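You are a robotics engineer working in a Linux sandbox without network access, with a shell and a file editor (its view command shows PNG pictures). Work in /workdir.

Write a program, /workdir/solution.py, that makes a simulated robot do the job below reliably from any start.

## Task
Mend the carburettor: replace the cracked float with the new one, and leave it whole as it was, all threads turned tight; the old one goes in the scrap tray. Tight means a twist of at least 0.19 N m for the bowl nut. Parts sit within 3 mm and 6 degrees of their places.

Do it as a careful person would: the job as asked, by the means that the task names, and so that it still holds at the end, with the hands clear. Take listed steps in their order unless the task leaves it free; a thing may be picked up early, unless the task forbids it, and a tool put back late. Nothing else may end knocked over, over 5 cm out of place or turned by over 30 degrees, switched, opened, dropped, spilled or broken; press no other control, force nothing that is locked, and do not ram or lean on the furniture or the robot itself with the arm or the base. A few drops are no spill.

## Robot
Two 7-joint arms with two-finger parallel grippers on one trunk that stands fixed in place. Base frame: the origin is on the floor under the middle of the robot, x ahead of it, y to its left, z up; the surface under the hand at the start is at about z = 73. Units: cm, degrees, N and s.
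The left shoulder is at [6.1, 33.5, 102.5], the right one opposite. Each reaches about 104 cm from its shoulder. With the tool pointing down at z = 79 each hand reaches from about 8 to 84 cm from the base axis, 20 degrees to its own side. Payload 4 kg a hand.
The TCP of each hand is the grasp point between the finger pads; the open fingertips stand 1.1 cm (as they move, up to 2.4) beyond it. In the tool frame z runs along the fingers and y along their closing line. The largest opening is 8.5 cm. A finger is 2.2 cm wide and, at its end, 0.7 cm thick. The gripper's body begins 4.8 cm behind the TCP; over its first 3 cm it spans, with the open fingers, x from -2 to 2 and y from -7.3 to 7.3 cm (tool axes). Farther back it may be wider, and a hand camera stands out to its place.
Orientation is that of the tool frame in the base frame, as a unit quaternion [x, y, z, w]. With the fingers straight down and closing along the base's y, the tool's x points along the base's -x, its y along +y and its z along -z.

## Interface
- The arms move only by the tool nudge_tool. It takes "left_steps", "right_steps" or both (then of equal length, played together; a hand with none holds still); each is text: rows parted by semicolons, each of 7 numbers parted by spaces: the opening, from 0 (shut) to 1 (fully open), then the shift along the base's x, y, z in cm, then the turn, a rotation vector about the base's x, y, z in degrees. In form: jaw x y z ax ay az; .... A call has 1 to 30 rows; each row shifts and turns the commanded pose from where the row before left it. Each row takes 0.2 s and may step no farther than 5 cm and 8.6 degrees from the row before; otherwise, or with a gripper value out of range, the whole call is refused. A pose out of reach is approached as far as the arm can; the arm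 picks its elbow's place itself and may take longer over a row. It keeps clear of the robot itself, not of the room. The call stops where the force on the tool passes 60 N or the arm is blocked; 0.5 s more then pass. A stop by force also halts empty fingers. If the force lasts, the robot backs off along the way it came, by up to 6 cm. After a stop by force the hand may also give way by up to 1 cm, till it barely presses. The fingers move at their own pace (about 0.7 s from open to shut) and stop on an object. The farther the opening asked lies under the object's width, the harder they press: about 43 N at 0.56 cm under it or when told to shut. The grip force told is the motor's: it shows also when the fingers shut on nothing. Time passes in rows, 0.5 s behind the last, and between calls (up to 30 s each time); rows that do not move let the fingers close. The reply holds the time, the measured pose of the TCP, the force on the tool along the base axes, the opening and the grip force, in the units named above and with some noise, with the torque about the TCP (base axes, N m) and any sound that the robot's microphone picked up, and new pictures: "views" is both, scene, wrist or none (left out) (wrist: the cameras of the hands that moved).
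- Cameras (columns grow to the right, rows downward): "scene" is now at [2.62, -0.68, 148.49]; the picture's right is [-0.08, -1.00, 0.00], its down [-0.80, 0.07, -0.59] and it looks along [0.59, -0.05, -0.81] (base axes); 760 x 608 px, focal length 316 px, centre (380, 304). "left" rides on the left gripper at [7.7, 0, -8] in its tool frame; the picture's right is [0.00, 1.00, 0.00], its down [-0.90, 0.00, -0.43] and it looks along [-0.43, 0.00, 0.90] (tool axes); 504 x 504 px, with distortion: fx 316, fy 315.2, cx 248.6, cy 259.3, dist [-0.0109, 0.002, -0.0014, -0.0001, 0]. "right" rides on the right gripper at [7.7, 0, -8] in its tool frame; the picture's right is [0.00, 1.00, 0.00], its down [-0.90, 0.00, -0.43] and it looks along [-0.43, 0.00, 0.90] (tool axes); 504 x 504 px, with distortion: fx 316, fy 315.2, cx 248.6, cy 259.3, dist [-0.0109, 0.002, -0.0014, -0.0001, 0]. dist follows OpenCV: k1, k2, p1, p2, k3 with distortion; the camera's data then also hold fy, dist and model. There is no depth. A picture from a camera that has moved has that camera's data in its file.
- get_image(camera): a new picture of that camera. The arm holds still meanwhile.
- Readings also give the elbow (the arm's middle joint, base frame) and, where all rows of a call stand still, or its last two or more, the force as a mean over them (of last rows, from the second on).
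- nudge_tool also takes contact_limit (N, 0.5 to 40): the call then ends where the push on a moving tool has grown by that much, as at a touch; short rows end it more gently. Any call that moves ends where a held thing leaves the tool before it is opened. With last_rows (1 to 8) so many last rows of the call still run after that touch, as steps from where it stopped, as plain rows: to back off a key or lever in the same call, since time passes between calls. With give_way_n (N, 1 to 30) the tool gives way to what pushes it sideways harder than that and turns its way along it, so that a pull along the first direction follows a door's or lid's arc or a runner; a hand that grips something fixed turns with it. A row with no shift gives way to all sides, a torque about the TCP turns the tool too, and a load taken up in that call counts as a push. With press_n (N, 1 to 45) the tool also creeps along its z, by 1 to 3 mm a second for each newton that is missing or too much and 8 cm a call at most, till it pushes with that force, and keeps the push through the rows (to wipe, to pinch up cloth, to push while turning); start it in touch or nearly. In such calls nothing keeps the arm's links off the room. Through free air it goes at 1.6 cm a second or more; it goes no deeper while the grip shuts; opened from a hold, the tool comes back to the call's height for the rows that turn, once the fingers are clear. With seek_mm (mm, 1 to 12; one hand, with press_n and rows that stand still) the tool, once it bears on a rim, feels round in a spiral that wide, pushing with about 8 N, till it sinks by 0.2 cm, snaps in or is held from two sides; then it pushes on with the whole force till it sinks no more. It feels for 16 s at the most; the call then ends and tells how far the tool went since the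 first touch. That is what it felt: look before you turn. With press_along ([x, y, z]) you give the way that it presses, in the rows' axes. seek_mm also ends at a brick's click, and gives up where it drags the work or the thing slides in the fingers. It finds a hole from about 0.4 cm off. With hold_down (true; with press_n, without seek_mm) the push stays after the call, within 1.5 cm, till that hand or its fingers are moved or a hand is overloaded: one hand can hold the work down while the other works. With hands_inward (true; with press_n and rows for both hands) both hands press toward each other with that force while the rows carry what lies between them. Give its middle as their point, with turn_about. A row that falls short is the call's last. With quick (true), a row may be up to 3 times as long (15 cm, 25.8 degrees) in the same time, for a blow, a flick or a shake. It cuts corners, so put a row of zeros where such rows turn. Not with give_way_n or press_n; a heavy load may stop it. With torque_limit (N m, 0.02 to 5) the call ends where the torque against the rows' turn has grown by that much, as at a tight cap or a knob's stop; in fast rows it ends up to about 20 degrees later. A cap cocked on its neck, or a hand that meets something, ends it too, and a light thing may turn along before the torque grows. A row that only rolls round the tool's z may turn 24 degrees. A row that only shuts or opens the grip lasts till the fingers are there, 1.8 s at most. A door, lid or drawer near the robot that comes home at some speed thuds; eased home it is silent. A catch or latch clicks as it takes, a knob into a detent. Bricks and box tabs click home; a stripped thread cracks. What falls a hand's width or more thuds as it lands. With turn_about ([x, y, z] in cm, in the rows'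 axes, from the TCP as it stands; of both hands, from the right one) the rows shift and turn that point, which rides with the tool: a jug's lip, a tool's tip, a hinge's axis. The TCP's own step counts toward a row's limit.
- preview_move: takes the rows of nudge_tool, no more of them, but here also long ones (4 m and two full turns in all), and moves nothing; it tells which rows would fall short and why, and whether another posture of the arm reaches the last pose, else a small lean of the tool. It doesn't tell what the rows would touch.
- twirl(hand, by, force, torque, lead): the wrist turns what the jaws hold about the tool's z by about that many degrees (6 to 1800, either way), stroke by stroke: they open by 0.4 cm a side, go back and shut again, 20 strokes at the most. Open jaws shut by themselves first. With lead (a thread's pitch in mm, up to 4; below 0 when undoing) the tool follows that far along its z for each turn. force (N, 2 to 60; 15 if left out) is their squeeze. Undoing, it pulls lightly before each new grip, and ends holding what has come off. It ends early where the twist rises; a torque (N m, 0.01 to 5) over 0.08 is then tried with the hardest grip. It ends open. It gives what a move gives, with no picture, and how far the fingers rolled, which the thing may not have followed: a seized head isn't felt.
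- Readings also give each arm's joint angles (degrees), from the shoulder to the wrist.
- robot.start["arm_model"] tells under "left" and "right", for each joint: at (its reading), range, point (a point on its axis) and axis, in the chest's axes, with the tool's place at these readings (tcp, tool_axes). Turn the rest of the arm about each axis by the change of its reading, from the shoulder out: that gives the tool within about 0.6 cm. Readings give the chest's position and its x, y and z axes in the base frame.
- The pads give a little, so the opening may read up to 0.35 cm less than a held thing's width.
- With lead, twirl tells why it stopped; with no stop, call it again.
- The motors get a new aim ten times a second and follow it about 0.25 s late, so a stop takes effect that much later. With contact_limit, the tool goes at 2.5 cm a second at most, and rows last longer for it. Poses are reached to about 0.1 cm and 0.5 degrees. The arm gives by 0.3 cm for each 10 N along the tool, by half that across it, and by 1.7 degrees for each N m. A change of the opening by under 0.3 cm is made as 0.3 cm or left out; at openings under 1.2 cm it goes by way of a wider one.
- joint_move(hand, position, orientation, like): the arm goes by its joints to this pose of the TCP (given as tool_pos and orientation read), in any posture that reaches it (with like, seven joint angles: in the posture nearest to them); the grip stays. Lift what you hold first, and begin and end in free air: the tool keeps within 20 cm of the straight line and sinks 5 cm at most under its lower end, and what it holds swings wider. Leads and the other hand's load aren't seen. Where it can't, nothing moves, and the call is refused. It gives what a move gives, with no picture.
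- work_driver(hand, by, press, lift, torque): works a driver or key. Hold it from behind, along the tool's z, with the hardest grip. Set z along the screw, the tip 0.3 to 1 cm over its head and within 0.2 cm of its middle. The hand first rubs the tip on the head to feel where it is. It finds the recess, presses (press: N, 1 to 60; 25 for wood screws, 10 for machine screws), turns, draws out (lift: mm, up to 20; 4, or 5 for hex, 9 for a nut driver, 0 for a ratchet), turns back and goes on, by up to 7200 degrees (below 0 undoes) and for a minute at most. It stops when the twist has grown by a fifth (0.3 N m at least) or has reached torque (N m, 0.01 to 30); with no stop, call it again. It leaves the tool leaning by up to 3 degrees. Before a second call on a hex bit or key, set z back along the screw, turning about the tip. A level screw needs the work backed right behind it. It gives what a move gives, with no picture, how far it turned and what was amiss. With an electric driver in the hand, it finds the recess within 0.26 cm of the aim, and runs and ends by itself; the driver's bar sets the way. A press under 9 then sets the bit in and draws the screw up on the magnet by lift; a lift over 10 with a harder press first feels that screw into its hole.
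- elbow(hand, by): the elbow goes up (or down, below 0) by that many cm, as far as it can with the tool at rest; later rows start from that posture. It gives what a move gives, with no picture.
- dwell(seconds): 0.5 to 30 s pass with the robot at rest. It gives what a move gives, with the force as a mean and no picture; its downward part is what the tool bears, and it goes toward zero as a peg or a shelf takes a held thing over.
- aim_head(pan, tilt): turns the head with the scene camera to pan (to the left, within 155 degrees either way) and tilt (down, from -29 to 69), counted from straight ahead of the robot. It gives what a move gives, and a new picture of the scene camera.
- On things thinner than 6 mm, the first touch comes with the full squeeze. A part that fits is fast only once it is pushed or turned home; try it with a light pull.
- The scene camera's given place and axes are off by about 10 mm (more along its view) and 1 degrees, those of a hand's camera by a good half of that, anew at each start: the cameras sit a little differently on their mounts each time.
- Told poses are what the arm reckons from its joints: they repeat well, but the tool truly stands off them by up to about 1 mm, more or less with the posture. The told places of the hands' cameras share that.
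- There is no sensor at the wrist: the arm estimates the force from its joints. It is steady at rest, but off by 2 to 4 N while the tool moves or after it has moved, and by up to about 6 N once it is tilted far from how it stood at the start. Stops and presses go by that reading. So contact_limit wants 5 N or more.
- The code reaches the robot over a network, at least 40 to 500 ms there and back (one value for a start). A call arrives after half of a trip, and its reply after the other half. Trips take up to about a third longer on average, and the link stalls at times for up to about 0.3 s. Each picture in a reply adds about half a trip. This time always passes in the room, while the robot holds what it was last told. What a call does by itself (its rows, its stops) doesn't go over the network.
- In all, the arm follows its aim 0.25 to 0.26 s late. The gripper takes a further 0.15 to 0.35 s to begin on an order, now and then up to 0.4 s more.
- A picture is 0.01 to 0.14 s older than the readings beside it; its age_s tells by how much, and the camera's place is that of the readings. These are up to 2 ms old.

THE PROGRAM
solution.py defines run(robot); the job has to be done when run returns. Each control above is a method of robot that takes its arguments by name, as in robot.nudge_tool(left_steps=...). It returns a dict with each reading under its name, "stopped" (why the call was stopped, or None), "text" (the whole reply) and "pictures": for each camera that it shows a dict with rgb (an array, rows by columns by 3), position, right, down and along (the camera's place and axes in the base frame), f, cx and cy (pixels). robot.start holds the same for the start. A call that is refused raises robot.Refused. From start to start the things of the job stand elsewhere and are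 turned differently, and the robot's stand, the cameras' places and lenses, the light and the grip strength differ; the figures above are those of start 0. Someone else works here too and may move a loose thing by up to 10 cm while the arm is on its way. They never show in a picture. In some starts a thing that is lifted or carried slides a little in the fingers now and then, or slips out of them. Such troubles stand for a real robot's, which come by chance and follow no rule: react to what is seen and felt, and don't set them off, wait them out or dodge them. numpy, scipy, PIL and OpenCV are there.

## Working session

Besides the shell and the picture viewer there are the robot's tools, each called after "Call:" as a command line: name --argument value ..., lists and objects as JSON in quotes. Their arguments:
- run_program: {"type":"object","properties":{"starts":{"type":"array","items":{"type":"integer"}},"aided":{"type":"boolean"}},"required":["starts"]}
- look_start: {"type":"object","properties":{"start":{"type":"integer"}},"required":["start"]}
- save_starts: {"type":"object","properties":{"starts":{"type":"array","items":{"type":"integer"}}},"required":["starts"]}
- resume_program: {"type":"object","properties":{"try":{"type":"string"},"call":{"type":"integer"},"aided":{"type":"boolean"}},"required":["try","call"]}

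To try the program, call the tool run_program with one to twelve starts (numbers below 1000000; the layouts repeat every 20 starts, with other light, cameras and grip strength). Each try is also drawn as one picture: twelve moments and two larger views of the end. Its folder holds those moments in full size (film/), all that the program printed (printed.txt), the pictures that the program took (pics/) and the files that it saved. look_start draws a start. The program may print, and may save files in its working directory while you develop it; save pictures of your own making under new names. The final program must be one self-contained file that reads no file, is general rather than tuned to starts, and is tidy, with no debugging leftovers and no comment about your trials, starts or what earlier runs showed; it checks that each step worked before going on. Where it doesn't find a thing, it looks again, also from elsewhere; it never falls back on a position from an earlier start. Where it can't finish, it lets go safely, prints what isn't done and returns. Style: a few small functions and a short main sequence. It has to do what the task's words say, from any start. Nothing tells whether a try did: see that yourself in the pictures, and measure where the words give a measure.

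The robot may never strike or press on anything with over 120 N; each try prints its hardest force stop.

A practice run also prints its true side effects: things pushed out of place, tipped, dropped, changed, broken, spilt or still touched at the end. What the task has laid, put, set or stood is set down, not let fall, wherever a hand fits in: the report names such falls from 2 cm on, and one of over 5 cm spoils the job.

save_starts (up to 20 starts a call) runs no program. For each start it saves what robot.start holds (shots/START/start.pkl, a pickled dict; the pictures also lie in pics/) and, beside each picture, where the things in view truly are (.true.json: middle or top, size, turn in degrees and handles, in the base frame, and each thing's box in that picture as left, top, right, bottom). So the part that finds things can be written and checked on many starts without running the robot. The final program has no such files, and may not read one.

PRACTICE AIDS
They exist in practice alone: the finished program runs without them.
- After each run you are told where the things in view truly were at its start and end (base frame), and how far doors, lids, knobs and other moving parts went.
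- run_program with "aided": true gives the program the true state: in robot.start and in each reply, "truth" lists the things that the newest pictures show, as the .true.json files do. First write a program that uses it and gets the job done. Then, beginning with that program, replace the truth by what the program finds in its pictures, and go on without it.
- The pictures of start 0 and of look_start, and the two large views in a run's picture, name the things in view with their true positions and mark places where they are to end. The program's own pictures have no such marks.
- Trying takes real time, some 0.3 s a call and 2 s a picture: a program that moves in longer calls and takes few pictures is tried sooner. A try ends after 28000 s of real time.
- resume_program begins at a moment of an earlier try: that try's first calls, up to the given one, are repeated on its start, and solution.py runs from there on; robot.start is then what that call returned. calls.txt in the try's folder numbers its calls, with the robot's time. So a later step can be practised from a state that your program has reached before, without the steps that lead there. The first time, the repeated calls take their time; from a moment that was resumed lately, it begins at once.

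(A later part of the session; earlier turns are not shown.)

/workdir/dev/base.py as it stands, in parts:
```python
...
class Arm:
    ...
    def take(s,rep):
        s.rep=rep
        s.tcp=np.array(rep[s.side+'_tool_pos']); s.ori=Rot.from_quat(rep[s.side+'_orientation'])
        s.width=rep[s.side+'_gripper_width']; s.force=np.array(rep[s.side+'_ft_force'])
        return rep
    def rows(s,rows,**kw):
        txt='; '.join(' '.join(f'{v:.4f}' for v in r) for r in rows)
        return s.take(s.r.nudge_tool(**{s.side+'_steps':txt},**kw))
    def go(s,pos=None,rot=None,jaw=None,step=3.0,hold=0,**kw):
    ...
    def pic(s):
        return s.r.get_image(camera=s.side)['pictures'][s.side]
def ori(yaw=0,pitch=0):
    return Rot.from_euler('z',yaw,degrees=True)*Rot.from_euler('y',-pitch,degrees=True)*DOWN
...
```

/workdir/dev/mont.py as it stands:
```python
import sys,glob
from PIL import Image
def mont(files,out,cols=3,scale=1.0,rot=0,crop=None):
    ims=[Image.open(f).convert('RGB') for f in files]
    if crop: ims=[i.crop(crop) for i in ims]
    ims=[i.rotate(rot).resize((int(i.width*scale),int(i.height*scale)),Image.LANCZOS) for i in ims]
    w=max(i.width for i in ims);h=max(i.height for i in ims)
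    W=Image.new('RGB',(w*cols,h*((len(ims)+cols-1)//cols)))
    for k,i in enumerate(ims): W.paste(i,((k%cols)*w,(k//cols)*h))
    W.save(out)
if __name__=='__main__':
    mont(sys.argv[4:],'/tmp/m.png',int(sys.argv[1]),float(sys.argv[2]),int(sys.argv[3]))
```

Call:
resume_program --try "runs/008_start0" --call 172 --aided true

```text
start 0: the program ran to its end; ended at 405 s after 67 calls; force stops 0; side effects: carb nut is still touched; picture: runs/009_start0/film.png
truly, at the start (base frame, cm): new float middle [70.4, -9.2, 74.0], turned 51.0 degrees; float bowl middle [59.2, -5.0, 80.7], turned -90.0 degrees; bowl nut middle [59.2, -5.0, 83.6], turned -90.0 degrees; scrap tray top [71.2, 7.0, 73.4], turned -90.0 degrees; flange nut middle [57.9, 21.0, 74.8], turned -90.0 degrees; stem seal middle [57.9, 25.5, 74.8], turned -90.0 degrees; variator boss middle [56.7, -26.0, 74.9], turned -90.0 degrees; outer valve spring middle [63.6, 25.0, 75.9], turned -90.0 degrees; spring seat middle [57.9, 30.3, 75.2], turned -90.0 degrees; inner valve spring middle [63.6, 30.3, 75.9], turned -90.0 degrees; plate slide middle [62.2, -25.9, 73.8], turned -90.0 degrees; rocker carrier middle [69.5, 23.2, 75.1], turned -90.0 degrees; scrap tray middle [71.2, 7.0, 74.2], turned -90.0 degrees
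truly, at the end (base frame, cm): new float middle [70.3, -8.9, 74.0], turned 44.0 degrees; float bowl middle [59.3, -5.0, 80.7], turned -90.0 degrees; jet baffle middle [46.1, -19.9, 73.5], turned -90.0 degrees; bowl nut middle [59.2, -5.0, 85.2], turned -82.0 degrees; cracked float middle [71.2, 7.1, 74.4], turned -91.0 degrees; scrap tray top [71.2, 7.0, 73.4], turned -90.0 degrees; scrap tray middle [71.2, 7.0, 74.2], turned -90.0 degrees; variator boss middle [56.7, -26.0, 74.9], turned -90.0 degrees; plate slide middle [62.2, -25.9, 73.8], turned -90.0 degrees; plate slide middle [66.7, -25.9, 73.8], turned -90.0 degrees; plate slide middle [71.2, -25.9, 73.8], turned -90.0 degrees; flange nut middle [57.9, 21.0, 74.8], turned -90.0 degrees; leaflet middle [91.7, -3.5, 86.3], turned -90.0 degrees; rocker carrier middle [69.5, 23.2, 75.1], turned -90.0 degrees; outer valve spring middle [63.6, 25.0, 75.9], turned -90.0 degrees; stem seal middle [57.9, 25.5, 74.8], turned -90.0 degrees
6] 
   T jet baffle [46.1, -19.9, 73.5] [2.3, 2.2, 1.0] -90.0 0 [73.0, 74.0]
above t 333.0 [59.28 -5.04 86.55] w 0.0 32.4 F [-0.4  0.7 -0.2] 
   T jet baffle [46.1, -19.9, 73.5] [2.3, 2.2, 1.0] -90.0 0 [73.0, 74.0]
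above t 335.8 [67.55  4.5  86.48] w 0.0 32.6 F [1.2 0.2 0.1] 
   T jet baffle [46.1, -19.9, 73.5] [2.3, 2.2, 1.0] -90.0 0 [73.0, 74.0]
baffle touch t 345.5 [67.6   4.5  82.56] w 0.0 32.4 F [1.1 0.5 0.9] 
   T jet baffle [46.1, -19.9, 73.5] [2.3, 2.2, 1.0] -90.0 0 [73.0, 74.0]
[67.58  4.52 82.48] [1.4 0.5 0.9] [ 46.1 -19.9  73.5]
[67.58  4.51 82.27] [1.3 0.1 1.3] [ 46.1 -19.9  73.5]
[67.58  4.53 82.1 ] [1.7 0.9 0.5] [ 46.1 -19.9  73.5]
[67.58  4.51 81.99] [2.1 0.5 0.7] [ 46.1 -19.9  73.5]
[67.58  4.55 81.8 ] [1.8 0.9 0.6] [ 46.1 -19.9  73.5]
[67.58  4.53 81.69] [2.  0.5 0.5] [ 46.1 -19.9  73.5]
[67.6   4.48 81.54] [0.4 0.4 0.7] [ 46.1 -19.9  73.5]
[67.58  4.46 81.4 ] [0.4 0.6 0. ] [ 46.1 -19.9  73.5]
released t 363.0 [59.18 -5.06 89.94] w 3.81 0.0 F [2.1 0.8 0.2] 
   T new float [70.3, -8.9, 74.0] [4.0, 4.0, 2.1] 44.0 0 [73.0, 75.1]
   T jet baffle [46.1, -19.9, 73.5] [2.3, 2.2, 1.0] -90.0 0 [73.0, 74.0]
grip t 368.8 [46.05 -1.78 77.04] w 5.37 42.7 F [0.  0.5 1.1] 
   T float bowl [45.9, -1.8, 75.2] [5.4, 5.4, 4.4] -90.0 0 [73.0, 77.4]
above t 372.7 [59.24 -4.99 88.93] w 5.37 42.9 F [-0.6  0.2  0.7] 
   T float bowl [59.1, -5.0, 87.1] [5.4, 5.4, 4.4] -90.0 0 [84.9, 89.3]
above t 374.2 [59.4  -5.07 88.9 ] w 5.37 42.2 F [-0.3  0.1  0.5] 
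   T float bowl [59.3, -5.0, 87.1] [5.4, 5.4, 4.4] -90.0 0 [84.9, 89.4]
bowl on t 390.4 [59.35 -5.01 82.53] w 5.37 42.3 F [ 0.5 -0.2  1.9] stopped in row 8 (right hand): the force on the tool changed
   T float bowl [59.3, -5.0, 80.7] [5.4, 5.4, 4.4] -90.0 0 [78.5, 82.9]
released t 393.3 [59.14 -5.01 88.01] w 7.65 0.0 F [1.7 0.4 0.8] 
   T float bowl [59.3, -5.0, 80.7] [5.4, 5.4, 4.4] -90.0 0 [78.5, 82.9]
grip t 398.8 [ 46.07 -11.9   75.48] w 2.72 43.3 F [0.2 0.9 0.8] 
   T bowl nut [46.0, -11.9, 73.7] [2.8, 2.8, 1.4] -82.0 1 [73.0, 74.4]
   T flange nut [57.9, 21.0, 74.8] [1.8, 1.7, 1.2] -90.0 0 [74.2, 75.4]
above t 402.7 [59.19 -5.03 87.4 ] w 2.72 42.7 F [0.  1.1 0.2] 
   T bowl nut [59.2, -5.0, 85.7] [2.8, 2.8, 1.4] -82.0 1 [84.9, 86.4]
   T flange nut [57.9, 21.0, 74.8] [1.8, 1.7, 1.2] -90.0 0 [74.2, 75.4]
above t 404.2 [59.21 -5.01 86.99] w 2.72 42.9 F [ 1.  -0.3 -0.1] 
   T bowl nut [59.2, -5.0, 85.2] [2.8, 2.8, 1.4] -82.0 1 [84.4, 85.9]
   T flange nut [57.9, 21.0, 74.8] [1.8, 1.7, 1.2] -90.0 0 [74.2, 75.4]
```

```bash
cd /workdir; d=runs/009_start0; head -12 $d/printed.txt; sed -n '120,178p' $d/calls.txt | tr '\n' ';'; echo;  sed -n '120,172p' runs/008_start0/calls.txt | tr '\n' ';'
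```

```text
float on t 317.1 [59.28 -4.83 86.4 ] w 0.0 35.0 F [-0.5  0.3  1.5] stopped in row 19 (right hand): the force on the tool change
   T new float [70.3, -8.9, 74.0] [4.0, 4.0, 2.1] 44.0 0 [73.0, 75.1]
released t 320.2 [59.31 -5.04 87.97] w 5.51 0.1 F [0.9 1.4 0.9] 
   T new float [70.3, -8.9, 74.0] [4.0, 4.0, 2.1] 44.0 0 [73.0, 75.1]
over baffle t 324.0 [ 50.57 -22.4   80.01] w 3.81 0.1 F [ 0.4 -0.4  0.9] 
   T jet baffle [46.1, -19.9, 73.5] [2.3, 2.2, 1.0] -90.0 0 [73.0, 74.0]
grip t 327.9 [ 50.52 -22.54  75.56] w 0.0 32.5 F [ 0.6  0.7 -0.6] 
   T jet baffle [46.1, -19.9, 73.5] [2.3, 2.2, 1.0] -90.0 0 [73.0, 74.0]
above t 333.0 [59.28 -5.04 86.55] w 0.0 32.4 F [-0.4  0.7 -0.2] 
   T jet baffle [46.1, -19.9, 73.5] [2.3, 2.2, 1.0] -90.0 0 [73.0, 74.0]
above t 335.8 [67.55  4.5  86.48] w 0.0 32.6 F [1.2 0.2 0.1] 
   T jet baffle [46.1, -19.9, 73.5] [2.3, 2.2, 1.0] -90.0 0 [73.0, 74.0]
120 240.4 s get_image;121 242.9 s nudge_tool;122 243.1 s get_image;123 244.9 s nudge_tool;124 246.6 s nudge_tool;125 246.8 s get_image;126 248.2 s nudge_tool;127 249.5 s nudge_tool;128 250.8 s nudge_tool;129 252.1 s nudge_tool;130 253.4 s nudge_tool;131 254.9 s nudge_tool;132 255.2 s get_image;133 257.4 s nudge_tool;134 260.5 s nudge_tool;135 264.8 s nudge_tool;136 265.0 s get_image;137 266.6 s nudge_tool;138 268.3 s nudge_tool;139 268.5 s get_image;140 270.8 s nudge_tool;141 270.9 s get_image;142 273.0 s nudge_tool;143 274.7 s nudge_tool;144 274.9 s get_image;145 276.3 s nudge_tool;146 277.6 s nudge_tool;147 278.9 s nudge_tool;148 281.1 s nudge_tool;149 281.2 s get_image;150 283.5 s nudge_tool;151 285.0 s nudge_tool;152 288.7 s nudge_tool;153 288.9 s get_image;154 290.5 s nudge_tool;155 292.3 s nudge_tool;156 292.5 s get_image;157 294.9 s nudge_tool;158 295.1 s get_image;159 296.6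 s nudge_tool;160 296.8 s get_image;161 298.5 s nudge_tool;162 298.8 s get_image;163 301.2 s nudge_tool;164 303.1 s nudge_tool;165 303.3 s get_image;166 305.9 s nudge_tool;167 307.9 s nudge_tool;168 308.1 s get_image;169 309.8 s nudge_tool;170 311.3 s nudge_tool;171 312.2 s nudge_tool;172 312.4 s get_image;173 317.1 s nudge_tool;174 317.3 s get_image;175 319.3 s nudge_tool;176 320.2 s nudge_tool;177 320.5 s get_image;178 322.7 s nudge_tool;
120 240.4 s get_image;121 242.9 s nudge_tool;122 243.1 s get_image;123 244.9 s nudge_tool;124 246.6 s nudge_tool;125 246.8 s get_image;126 248.2 s nudge_tool;127 249.5 s nudge_tool;128 250.8 s nudge_tool;129 252.1 s nudge_tool;130 253.4 s nudge_tool;131 254.9 s nudge_tool;132 255.2 s get_image;133 257.4 s nudge_tool;134 260.5 s nudge_tool;135 265.4 s nudge_tool;136 265.6 s get_image;137 267.4 s nudge_tool;138 269.1 s nudge_tool;139 269.3 s get_image;140 271.7 s nudge_tool;141 271.9 s get_image;142 273.9 s nudge_tool;143 276.1 s nudge_tool;144 276.3 s get_image;145 277.7 s nudge_tool;146 279.0 s nudge_tool;147 280.3 s nudge_tool;148 282.5 s nudge_tool;149 282.7 s get_image;150 284.9 s nudge_tool;151 286.4 s nudge_tool;152 289.9 s nudge_tool;153 290.1 s get_image;154 291.5 s nudge_tool;155 293.8 s nudge_tool;156 294.0 s get_image;157 297.0 s nudge_tool;158 297.2 s get_image;159 299.4 s nudge_tool;160 299.6 s get_image;161 301.4 s nudge_tool;162 301.6 s get_image;163 303.9 s nudge_tool;164 305.6 s nudge_tool;165 305.9 s get_image;166 308.5 s nudge_tool;167 310.4 s nudge_tool;168 310.6 s get_image;169 312.5 s nudge_tool;170 314.0 s nudge_tool;171 315.0 s nudge_tool;172 315.2 s get_image;
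```

```bash
cd /workdir; cat dev/base.py > solution.py; cat >> solution.py <<'EOF'
def yaw(R):
    rep=R.r.get_image(camera=R.side)
    return [t['yaw'] for t in rep['truth'] if t['name']=='bowl nut'][0]
def run(robot):
    R=Arm(robot,'right')
    R.go([59.2,-5,85.45],ori(-60),step=1)
    R.jaw=0; R.rows([[0,0,0,0,0,0,0]]*3)
    T=lambda:R.rep['right_ft_torque'][2]
    out=[]
    for k in range(8):
        R.rows([[0,0,0,0,0,0,4]]+[[0]*7]*2); out.append((4*(k+1),T()))
    print(out,yaw(R)); out=[]
    for k in range(22):
        R.rows([[0,0,0,0,0,0,-2]]+[[0]*7]*2); out.append((32-2*(k+1),T()))
        if k in (10,15,21): out.append(('yaw',yaw(R)))
    print(out)
    for lim,stp in ((.2,2),(.3,2),(.4,2),(.4,1),(.3,6),(.3,12)):
        R.rows([[0,0,0,0,0,0,10]]*(5 if stp<6 else 9)+[[0]*7]*2); y0=yaw(R);t0=T()
        for k in range(4):
            R.rows([[0,0,0,0,0,0,-stp]]*min(30,int(120/stp)),torque_limit=lim)
            if R.rep['stopped']:break
        print(lim,stp,'from',y0,t0,'to',yaw(R),T(),bool(R.rep['stopped']))
    R.jaw=.5;R.rows([[.5,0,0,0,0,0,0]]*2)
    R.go([59.2,-5,92],ori(-60)); R.go([52,-10,92],ori(0),jaw=.55)
    L=Arm(robot,'left')
    L.go([48,22,100],ori(-90,0));L.go([48,16,96],ori(-90,60));L.pic()
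    R.go([52,-10,92],ori(-90));L.pic()
    R.go([52,-10,92],ori(-90),jaw=1,hold=5);L.pic()
    print(R.tcp,R.ori.as_quat(),R.rep['right_joint angles'],L.rep['left_joint angles'])
EOF
```

```text
(no output)
```

Call:
resume_program --try "runs/003_start0" --call 18 --aided true

```text
start 0: the program ran to its end; ended at 167 s after 71 calls; force stops 0; side effects: none; picture: runs/010_start0/film.png
truly, at the start (base frame, cm): new float middle [70.4, -9.2, 74.0], turned 51.0 degrees; float bowl middle [59.2, -5.0, 80.7], turned -90.0 degrees; bowl nut middle [59.2, -5.0, 83.6], turned -90.0 degrees; scrap tray top [71.2, 7.0, 73.4], turned -90.0 degrees; flange nut middle [57.9, 21.0, 74.8], turned -90.0 degrees; stem seal middle [57.9, 25.5, 74.8], turned -90.0 degrees; variator boss middle [56.7, -26.0, 74.9], turned -90.0 degrees; outer valve spring middle [63.6, 25.0, 75.9], turned -90.0 degrees; spring seat middle [57.9, 30.3, 75.2], turned -90.0 degrees; inner valve spring middle [63.6, 30.3, 75.9], turned -90.0 degrees; plate slide middle [62.2, -25.9, 73.8], turned -90.0 degrees; rocker carrier middle [69.5, 23.2, 75.1], turned -90.0 degrees; scrap tray middle [71.2, 7.0, 74.2], turned -90.0 degrees
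truly, at the end (base frame, cm): new float middle [70.4, -9.2, 74.0], turned 51.0 degrees; float bowl middle [59.2, -5.0, 80.7], turned -98.0 degrees; bowl nut middle [59.2, -5.0, 83.6], turned -78.0 degrees; scrap tray top [71.2, 7.0, 73.4], turned -90.0 degrees; variator boss middle [56.7, -26.0, 74.9], turned -90.0 degrees; plate slide middle [62.2, -25.9, 73.8], turned -90.0 degrees; flange nut middle [57.9, 21.0, 74.8], turned -90.0 degrees; stem seal middle [57.9, 25.5, 74.8], turned -90.0 degrees; plate slide middle [66.7, -25.9, 73.8], turned -90.0 degrees; spring seat middle [57.9, 30.3, 75.2], turned -90.0 degrees; outer valve spring middle [63.6, 25.0, 75.9], turned -90.0 degrees; plate slide middle [71.2, -25.9, 73.8], turned -90.0 degrees; scrap tray middle [71.2, 7.0, 74.2], turned -90.0 degrees; rocker carrier middle [69.5, 23.2, 75.1], turned -90.0 degrees; lapped cylinder head middle [64.1, 41.6, 80.6], turned -90.0 degrees; parts board middle [63.9, 41.5, 74.2], turned -90.0 degrees
[(4, -0.07), (8, 0.03), (12, 0.04), (16, 0.0), (20, 0.01), (24, 0.03), (28, 0.0), (32, 0.07)] -59.0
[(30, 0.07), (28, 0.05), (26, 0.02), (24, 0.02), (22, -0.05), (20, -0.12), (18, -0.17), (16, -0.19), (14, -0.2), (12, -0.15), (10, -0.12), ('yaw', -80.0), (8, -0.14), (6, -0.02), (4, -0.05), (2, -0.06), (0, 0.12), ('yaw', -89.0), (-2, 0.04), (-4, 0.1), (-6, 0.12), (-8, 0.11), (-10, 0.19), (-12, -0.05), ('yaw', -95.0)]
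0.2 2 from -45.0 0.11 to -100.0 -0.31 True
0.3 2 from -50.0 -0.04 to -82.0 0.02 True
0.4 2 from -31.0 -0.16 to -80.0 -0.11 True
0.4 1 from -30.0 -0.01 to -87.0 0.17 True
0.3 6 from 3.0 -0.01 to -92.0 -0.03 True
0.3 12 from -1.0 -0.11 to -78.0 -0.08 True
[ 52.01 -10.01  91.97] [0.70610451 0.70810481 0.         0.0020003 ] [5.4, 39.3, -37.0, 82.5, 24.9, 66.4, 44.0] [-21.7, 89.1, -141.3, 99.7, 76.9, 117.4, 175.3]
```

```bash
cd /workdir; d=$(ls -d runs/* | tail -1); python3 dev/mont.py 3 1.2 180 $(ls $d/pics/*left.png | tail -3)
```

```text
(no output)
```

View /tmp/m.png

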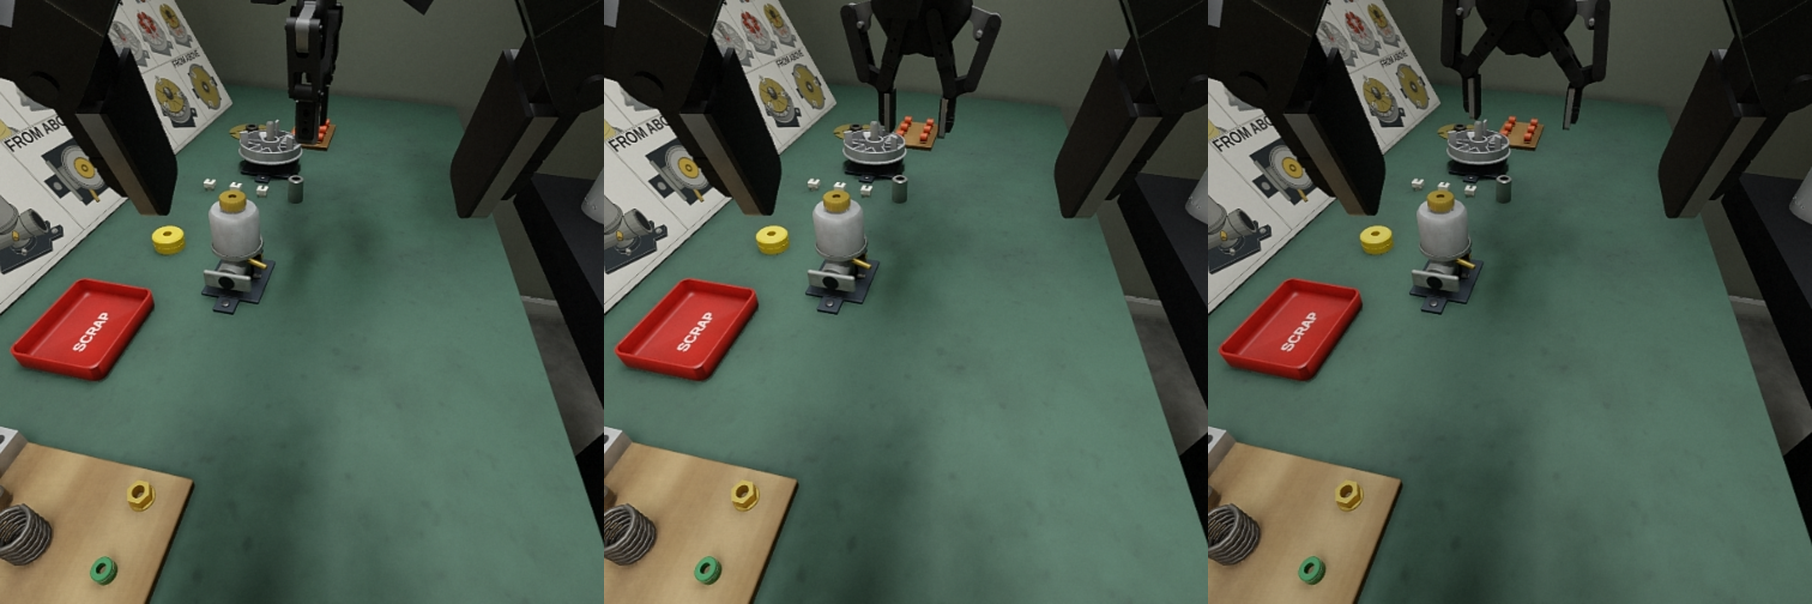

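```bash
cd /workdir; cat dev/base.py > solution.py; cat >> solution.py <<'EOF'
def yaw(R):
    rep=R.r.get_image(camera=R.side)
    return [t['yaw'] for t in rep['truth'] if t['name']=='bowl nut'][0]
def run(robot):
    R=Arm(robot,'right')
    R.go([59.2,-5,85.55],ori(-90),step=1)
    R.jaw=0; R.rows([[0,0,0,0,0,0,0]]*3)
    T=lambda:R.rep['right_ft_torque'][2]
    R.rows([[0,0,0,0,0,0,10]]*6+[[0]*7]*2)
    out=[]
    for k in range(50):
        R.rows([[0,0,0,0,0,0,-3]]+[[0]*7]*2); out.append((60-3*(k+1),T()))
        if k%5==4: print(out,'yaw',yaw(R),R.width,R.force); out=[]
        if 'sound' in R.rep['text'] or 'crack' in R.rep['text']: print(R.rep['text'][-200:])
    for k in range(8):
        R.rows([[0,0,0,0,0,0,3]]+[[0]*7]*2); out.append(T())
    print(out,yaw(R))
    R.jaw=.5;R.rows([[.5,0,0,0,0,0,0]]*2)
    R.go([59.2,-5,92],ori(-60))
EOF
```

```text
(no output)
```

Call:
resume_program --try "runs/003_start0" --call 18 --aided true

```text
start 0: the program ran to its end; ended at 136 s after 74 calls; force stops 0; side effects: none; picture: runs/011_start0/film.png
truly, at the start (base frame, cm): new float middle [70.4, -9.2, 74.0], turned 51.0 degrees; float bowl middle [59.2, -5.0, 80.7], turned -90.0 degrees; bowl nut middle [59.2, -5.0, 83.6], turned -90.0 degrees; scrap tray top [71.2, 7.0, 73.4], turned -90.0 degrees; flange nut middle [57.9, 21.0, 74.8], turned -90.0 degrees; stem seal middle [57.9, 25.5, 74.8], turned -90.0 degrees; variator boss middle [56.7, -26.0, 74.9], turned -90.0 degrees; outer valve spring middle [63.6, 25.0, 75.9], turned -90.0 degrees; spring seat middle [57.9, 30.3, 75.2], turned -90.0 degrees; inner valve spring middle [63.6, 30.3, 75.9], turned -90.0 degrees; plate slide middle [62.2, -25.9, 73.8], turned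 -90.0 degrees; rocker carrier middle [69.5, 23.2, 75.1], turned -90.0 degrees; scrap tray middle [71.2, 7.0, 74.2], turned -90.0 degrees
truly, at the end (base frame, cm): new float middle [70.4, -9.2, 74.0], turned 51.0 degrees; float bowl middle [59.2, -5.0, 80.7], turned -90.0 degrees; bowl nut middle [59.2, -5.0, 83.6], turned -85.0 degrees; scrap tray top [71.2, 7.0, 73.4], turned -90.0 degrees; scrap tray middle [71.2, 7.0, 74.2], turned -90.0 degrees; variator boss middle [56.7, -26.0, 74.9], turned -90.0 degrees; plate slide middle [62.2, -25.9, 73.8], turned -90.0 degrees; plate slide middle [66.7, -25.9, 73.8], turned -90.0 degrees; plate slide middle [71.2, -25.9, 73.8], turned -90.0 degrees; flange nut middle [57.9, 21.0, 74.8], turned -90.0 degrees; leaflet middle [91.7, -3.5, 86.3], turned -90.0 degrees; outer valve spring middle [63.6, 25.0, 75.9], turned -90.0 degrees; rocker carrier middle [69.5, 23.2, 75.1], turned -90.0 degrees; stem seal middle [57.9, 25.5, 74.8], turned -90.0 degrees; inner valve spring middle [63.6, 30.3, 75.9], turned -90.0 degrees; spring seat middle [57.9, 30.3, 75.2], turned -90.0 degrees
[(57, -0.05), (54, -0.08), (51, -0.07), (48, -0.07), (45, -0.11)] yaw -45.0 2.75 [0.1 2.2 0.4]
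[(42, -0.12), (39, -0.04), (36, 0.04), (33, 0.0), (30, -0.01)] yaw -60.0 2.75 [ 1.1  0.7 -0.9]
[(27, -0.02), (24, 0.02), (21, 0.02), (18, 0.02), (15, 0.0)] yaw -75.0 2.75 [-1.1  0.4  1.8]
[(12, -0.06), (9, -0.02), (6, -0.04), (3, 0.03), (0, 0.15)] yaw -89.0 2.75 [ 2.3 -0.4  0.9]
[(-3, 0.14), (-6, 0.0), (-9, -0.03), (-12, 0.08), (-15, 0.11)] yaw -92.0 2.69 [ 3.1  1.  -1.7]
[(-18, 0.3), (-21, 0.27), (-24, 0.24), (-27, 0.45), (-30, 0.53)] yaw -101.0 2.69 [3.1 0.  0.2]
[(-33, 0.33), (-36, 0.41), (-39, 0.46), (-42, 0.49), (-45, 0.42)] yaw -103.0 2.75 [ 0.5 -1.9  0.5]
[(-48, 0.05), (-51, 0.25), (-54, -0.04), (-57, 0.29), (-60, 0.39)] yaw -104.0 2.69 [ 1.4 -0.1 -0.6]
[(-63, 0.35), (-66, 0.44), (-69, 0.16), (-72, 0.19), (-75, 0.09)] yaw -105.0 2.75 [ 1.5 -2.8  0.5]
[(-78, 0.24), (-81, 0.16), (-84, 0.14), (-87, 0.0), (-90, 0.28)] yaw -105.0 2.69 [ 1.4 -2.4  2. ]
[-0.27, -0.61, -0.32, -0.38, -0.38, -0.02, -0.07, -0.06] -85.0
```

```bash
cd /workdir; cat dev/base.py > solution.py; cat >> solution.py <<'EOF'
def yaw(R):
    rep=R.r.get_image(camera=R.side)
    return [(t['yaw'],t['foot_top_z']) for t in rep['truth'] if t['name']=='bowl nut'][0]
def tw(R,**kw):
    t0=R.rep['t']
    rep=R.take(R.r.twirl(hand='right',**kw)); print(kw,rep['stopped'],round(rep['t']-t0),rep['text'].split('\n')[-3:],yaw(R),R.tcp)
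def run(robot):
    R=Arm(robot,'right')
    R.go([59.2,-5,85.5],ori(-120),step=1)
    R.jaw=0; R.rows([[0,0,0,0,0,0,0]]*3)
    R.rows([[0,0,0,0,0,0,10]]*13+[[0]*7]*2)
    R.jaw=.45;R.rows([[.45,0,0,0,0,0,0]]*2)
    R.go([59.2,-5,85.5],ori(-120),step=1); print(yaw(R))
    tw(R,by=60,force=20)
    tw(R,by=-60,force=20)
    tw(R,by=60,force=20,lead=1)
    tw(R,by=-60,force=20,lead=-1)
    tw(R,by=360,force=30,lead=1,torque=.35)
    tw(R,by=-360,force=30,lead=1,torque=.35)
    R.go([59.2,-5,92],ori(-60))
EOF
```

```text
(no output)
```

Call:
resume_program --try "runs/003_start0" --call 18 --aided true

```text
start 0: the program ran to its end; ended at 139 s after 19 calls; force stops 0; side effects: none; picture: runs/012_start0/film.png
truly, at the start (base frame, cm): new float middle [70.4, -9.2, 74.0], turned 51.0 degrees; float bowl middle [59.2, -5.0, 80.7], turned -90.0 degrees; bowl nut middle [59.2, -5.0, 83.6], turned -90.0 degrees; scrap tray top [71.2, 7.0, 73.4], turned -90.0 degrees; flange nut middle [57.9, 21.0, 74.8], turned -90.0 degrees; stem seal middle [57.9, 25.5, 74.8], turned -90.0 degrees; variator boss middle [56.7, -26.0, 74.9], turned -90.0 degrees; outer valve spring middle [63.6, 25.0, 75.9], turned -90.0 degrees; spring seat middle [57.9, 30.3, 75.2], turned -90.0 degrees; inner valve spring middle [63.6, 30.3, 75.9], turned -90.0 degrees; plate slide middle [62.2, -25.9, 73.8], turned -90.0 degrees; rocker carrier middle [69.5, 23.2, 75.1], turned -90.0 degrees; scrap tray middle [71.2, 7.0, 74.2], turned -90.0 degrees
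truly, at the end (base frame, cm): new float middle [70.4, -9.2, 74.0], turned 51.0 degrees; float bowl middle [59.2, -5.0, 80.7], turned -90.0 degrees; bowl nut middle [59.2, -5.0, 83.7], turned -97.0 degrees; scrap tray top [71.2, 7.0, 73.4], turned -90.0 degrees; scrap tray middle [71.2, 7.0, 74.2], turned -90.0 degrees; variator boss middle [56.7, -26.0, 74.9], turned -90.0 degrees; plate slide middle [62.2, -25.9, 73.8], turned -90.0 degrees; plate slide middle [66.7, -25.9, 73.8], turned -90.0 degrees; plate slide middle [71.2, -25.9, 73.8], turned -90.0 degrees; flange nut middle [57.9, 21.0, 74.8], turned -90.0 degrees; leaflet middle [91.7, -3.5, 86.3], turned -90.0 degrees; outer valve spring middle [63.6, 25.0, 75.9], turned -90.0 degrees; rocker carrier middle [69.5, 23.2, 75.1], turned -90.0 degrees; stem seal middle [57.9, 25.5, 74.8], turned -90.0 degrees; inner valve spring middle [63.6, 30.3, 75.9], turned -90.0 degrees; spring seat middle [57.9, 30.3, 75.2], turned -90.0 degrees
(40.0, [82.9, 84.3])
{'by': 60, 'force': 20} None 7 ['head pan, tilt: [-4.7, 53.7]', 'fingers rolled: 60.0', 'strokes: 1'] (-19.0, [82.9, 84.3]) [59.35 -4.97 85.48]
{'by': -60, 'force': 20} None 7 ['head pan, tilt: [-4.7, 53.7]', 'fingers rolled: -60.0', 'strokes: 1'] (41.0, [82.9, 84.3]) [59.3  -4.96 85.5 ]
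{'by': 60, 'force': 20, 'lead': 1} None 7 ['head pan, tilt: [-4.7, 53.7]', 'fingers rolled: 60.0', 'strokes: 1'] (-19.0, [82.9, 84.3]) [59.27 -4.96 85.5 ]
{'by': -60, 'force': 20, 'lead': -1} None 7 ['head pan, tilt: [-4.7, 53.7]', 'fingers rolled: -60.0', 'strokes: 1'] (41.0, [82.9, 84.3]) [59.24 -4.97 85.51]
{'by': 360, 'force': 30, 'lead': 1, 'torque': 0.35} the twist at the wrist rose to the torque asked for 18 ['fingers rolled: 122.0', 'strokes: 3', 'stopped: the twist at the wrist rose to the torque asked for'] (-97.0, [82.9, 84.3]) [59.24 -5.06 85.49]
{'by': -360, 'force': 30, 'lead': 1, 'torque': 0.35} None 32 ['head pan, tilt: [-4.7, 53.7]', 'fingers rolled: -360.0', 'strokes: 4'] (-97.0, [83.0, 84.4]) [59.26 -5.07 85.62]
```

```bash
cd /workdir; ls runs/007_start0/pics/*right.png runs/008_start0/pics/*right.png | sed 's/.*runs\///' | tr '\n' ' '; python3 - <<'EOF'
from PIL import Image
import glob,numpy as np
A=sorted(glob.glob('runs/007_start0/pics/*right.png'))[-12:]
B=sorted(glob.glob('runs/008_start0/pics/*right.png'))[-15:]
def c(f,x,y,r,g=1):
    im=Image.open(f).rotate(180).crop((x-r,y-r,x+r,y+r)).resize((480,480),Image.BICUBIC)
    a=np.array(im)/255.; return Image.fromarray((a**g*255).astype('uint8'))
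L=[c('runs/002_start0/pics/020_right.png',270,115,85),c(A[11],273,165,80),c(B[11],267,165,80),c(A[7],277,170,100,.6),
   c(A[2],275,175,55,.5),c(A[1],275,175,55,.5),c(B[1],275,180,50,.5),c(B[13],275,180,65,.6)]
W=Image.new('RGB',(1920,960))
for k,i in enumerate(L): W.paste(i,((k%4)*480,(k//4)*480))
W.save('/tmp/m.png')
EOF
```

```text
007_start0/pics/119_right.png 007_start0/pics/121_right.png 007_start0/pics/126_right.png 007_start0/pics/129_right.png 007_start0/pics/131_right.png 007_start0/pics/135_right.png 007_start0/pics/140_right.png 007_start0/pics/145_right.png 007_start0/pics/148_right.png 007_start0/pics/150_right.png 007_start0/pics/153_right.png 007_start0/pics/155_right.png 008_start0/pics/160_right.png 008_start0/pics/163_right.png 008_start0/pics/171_right.png 008_start0/pics/175_right.png 008_start0/pics/179_right.png 008_start0/pics/181_right.png 008_start0/pics/184_right.png 008_start0/pics/190_right.png 008_start0/pics/194_right.png 008_start0/pics/197_right.png 008_start0/pics/199_right.png 008_start0/pics/202_right.png 008_start0/pics/204_right.png 008_start0/pics/207_right.png 008_start0/pics/210_right.png 008_start0/pics/214_right.png 
```

View /tmp/m.png

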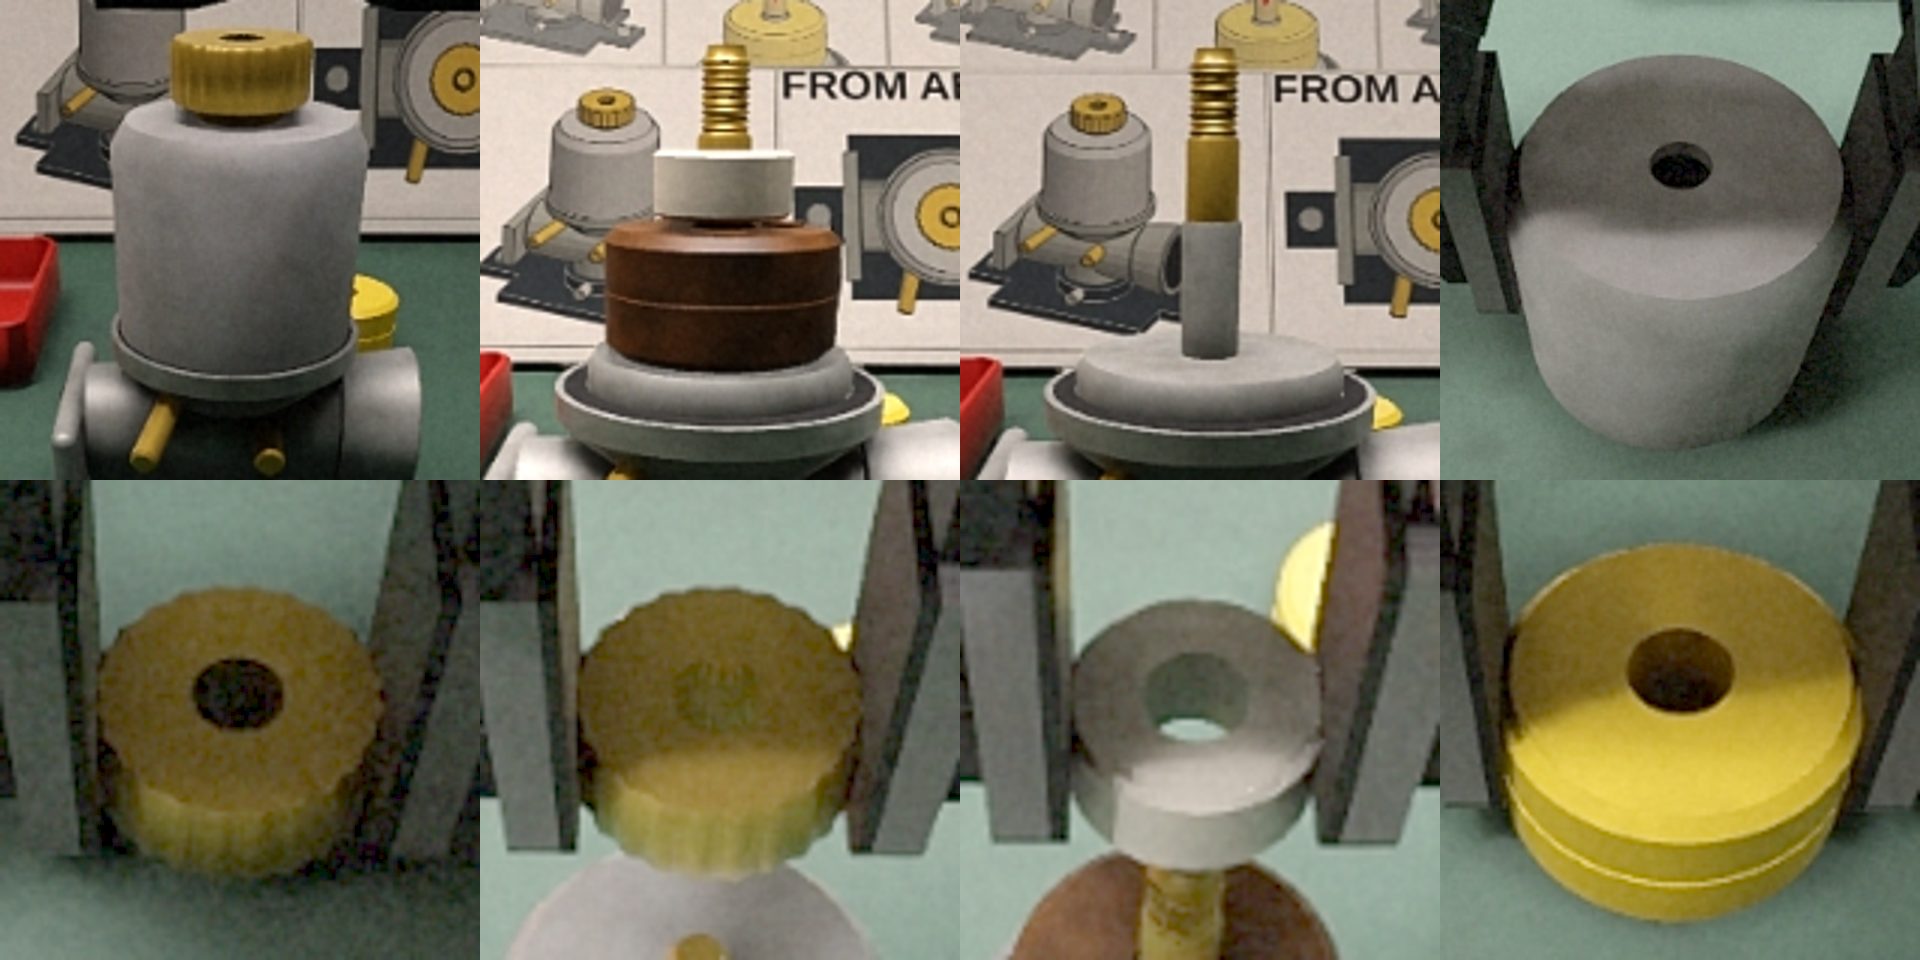

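```bash
cd /workdir; cat > dev/col.py <<'EOF'
import pickle,json,numpy as np,cv2
def proj(p,P):
    q=np.array([p['right'],p['down'],p['along']])@(np.array(P)-p['position'])
    return int(round(p['cx']+p['f']*q[0]/q[2])),int(round(p['cy']+p['f']*q[1]/q[2]))
def chroma(rgb):
    l=np.log(cv2.GaussianBlur(rgb.astype(np.float32),(0,0),.8)+6)
    return np.dstack([l[...,0]-l[...,1],l[...,2]-l[...,1],l[...,1]])
import matplotlib
EOF
python3 - <<'EOF'
import pickle,json,numpy as np,cv2
def chroma(rgb):
    l=np.log(cv2.GaussianBlur(rgb.astype(np.float32),(0,0),.8)+6)
    return np.dstack([l[...,0]-l[...,1],l[...,2]-l[...,1],l[...,1]])
np.set_printoptions(precision=2,suppress=True,linewidth=200)
tiles=[]
for s in range(20):
    d=pickle.load(open(f'shots/{s}/start.pkl','rb'))
    for c in ('left','right'):
        p=d['pictures'][c]; C=chroma(p['rgb'])
        g=C[60:300].reshape(-1,3); g=g[g[:,0]<np.percentile(g[:,0],50)]
        b=np.median(g,0)
        if c=='right': print(s,'bench',b,'sd',g.std(0),'f',p['f'],p['cx'],p['cy'])
        m=(np.abs(C[...,0]-b[0]+0*C[...,1])<.13)&(np.abs(C[...,1]-b[1])<.13)
        if c=='right' and s<10 or c=='left' and s>=15:
            vis=np.clip(np.dstack([(C[...,0]-b[0])*300+60,m*140,(C[...,1]-b[1])*200+128]),0,255).astype('uint8')
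            tiles.append(np.vstack([p['rgb'][130:400],vis[130:400]])[::1,::1])
W=np.vstack([np.hstack(tiles[i:i+5]) for i in range(0,15,5)])
cv2.imwrite('/tmp/m.png',cv2.resize(W,None,fx=.78,fy=.78,interpolation=cv2.INTER_AREA)[...,::-1])
EOF
rm dev/col.py
```

```text
0 bench [-0.23 -0.15  4.71] sd [0.02 0.01 0.11] f 316.0 248.6 259.3
1 bench [-0.37 -0.16  4.43] sd [0.01 0.01 0.13] f 316.0 248.6 259.3
2 bench [-0.32 -0.16  4.49] sd [0.01 0.01 0.11] f 316.0 248.6 259.3
3 bench [-0.17 -0.26  4.77] sd [0.01 0.02 0.14] f 316.0 248.6 259.3
4 bench [-0.2  -0.25  4.81] sd [0.01 0.01 0.11] f 316.0 248.6 259.3
5 bench [-0.25 -0.24  4.45] sd [0.01 0.01 0.11] f 316.0 248.6 259.3
6 bench [-0.24 -0.25  4.81] sd [0.01 0.01 0.08] f 316.0 248.6 259.3
7 bench [-0.27 -0.27  4.56] sd [0.02 0.01 0.13] f 316.0 248.6 259.3
8 bench [-0.21 -0.33  4.47] sd [0.01 0.01 0.13] f 316.0 248.6 259.3
9 bench [-0.27 -0.22  4.54] sd [0.01 0.01 0.09] f 316.0 248.6 259.3
10 bench [-0.2  -0.27  4.76] sd [0.01 0.02 0.11] f 316.0 248.6 259.3
11 bench [-0.3  -0.12  4.4 ] sd [0.01 0.01 0.12] f 316.0 248.6 259.3
12 bench [-0.29 -0.12  4.69] sd [0.02 0.01 0.13] f 316.0 248.6 259.3
13 bench [-0.29 -0.24  4.5 ] sd [0.01 0.01 0.12] f 316.0 248.6 259.3
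14 bench [-0.23 -0.19  4.49] sd [0.01 0.01 0.11] f 316.0 248.6 259.3
15 bench [-0.27 -0.2   4.6 ] sd [0.01 0.01 0.08] f 316.0 248.6 259.3
16 bench [-0.22 -0.26  4.47] sd [0.02 0.02 0.09] f 316.0 248.6 259.3
17 bench [-0.23 -0.23  4.55] sd [0.01 0.02 0.14] f 316.0 248.6 259.3
18 bench [-0.28 -0.16  4.73] sd [0.01 0.01 0.1 ] f 316.0 248.6 259.3
19 bench [-0.26 -0.18  4.76] sd [0.02 0.01 0.11] f 316.0 248.6 259.3
```

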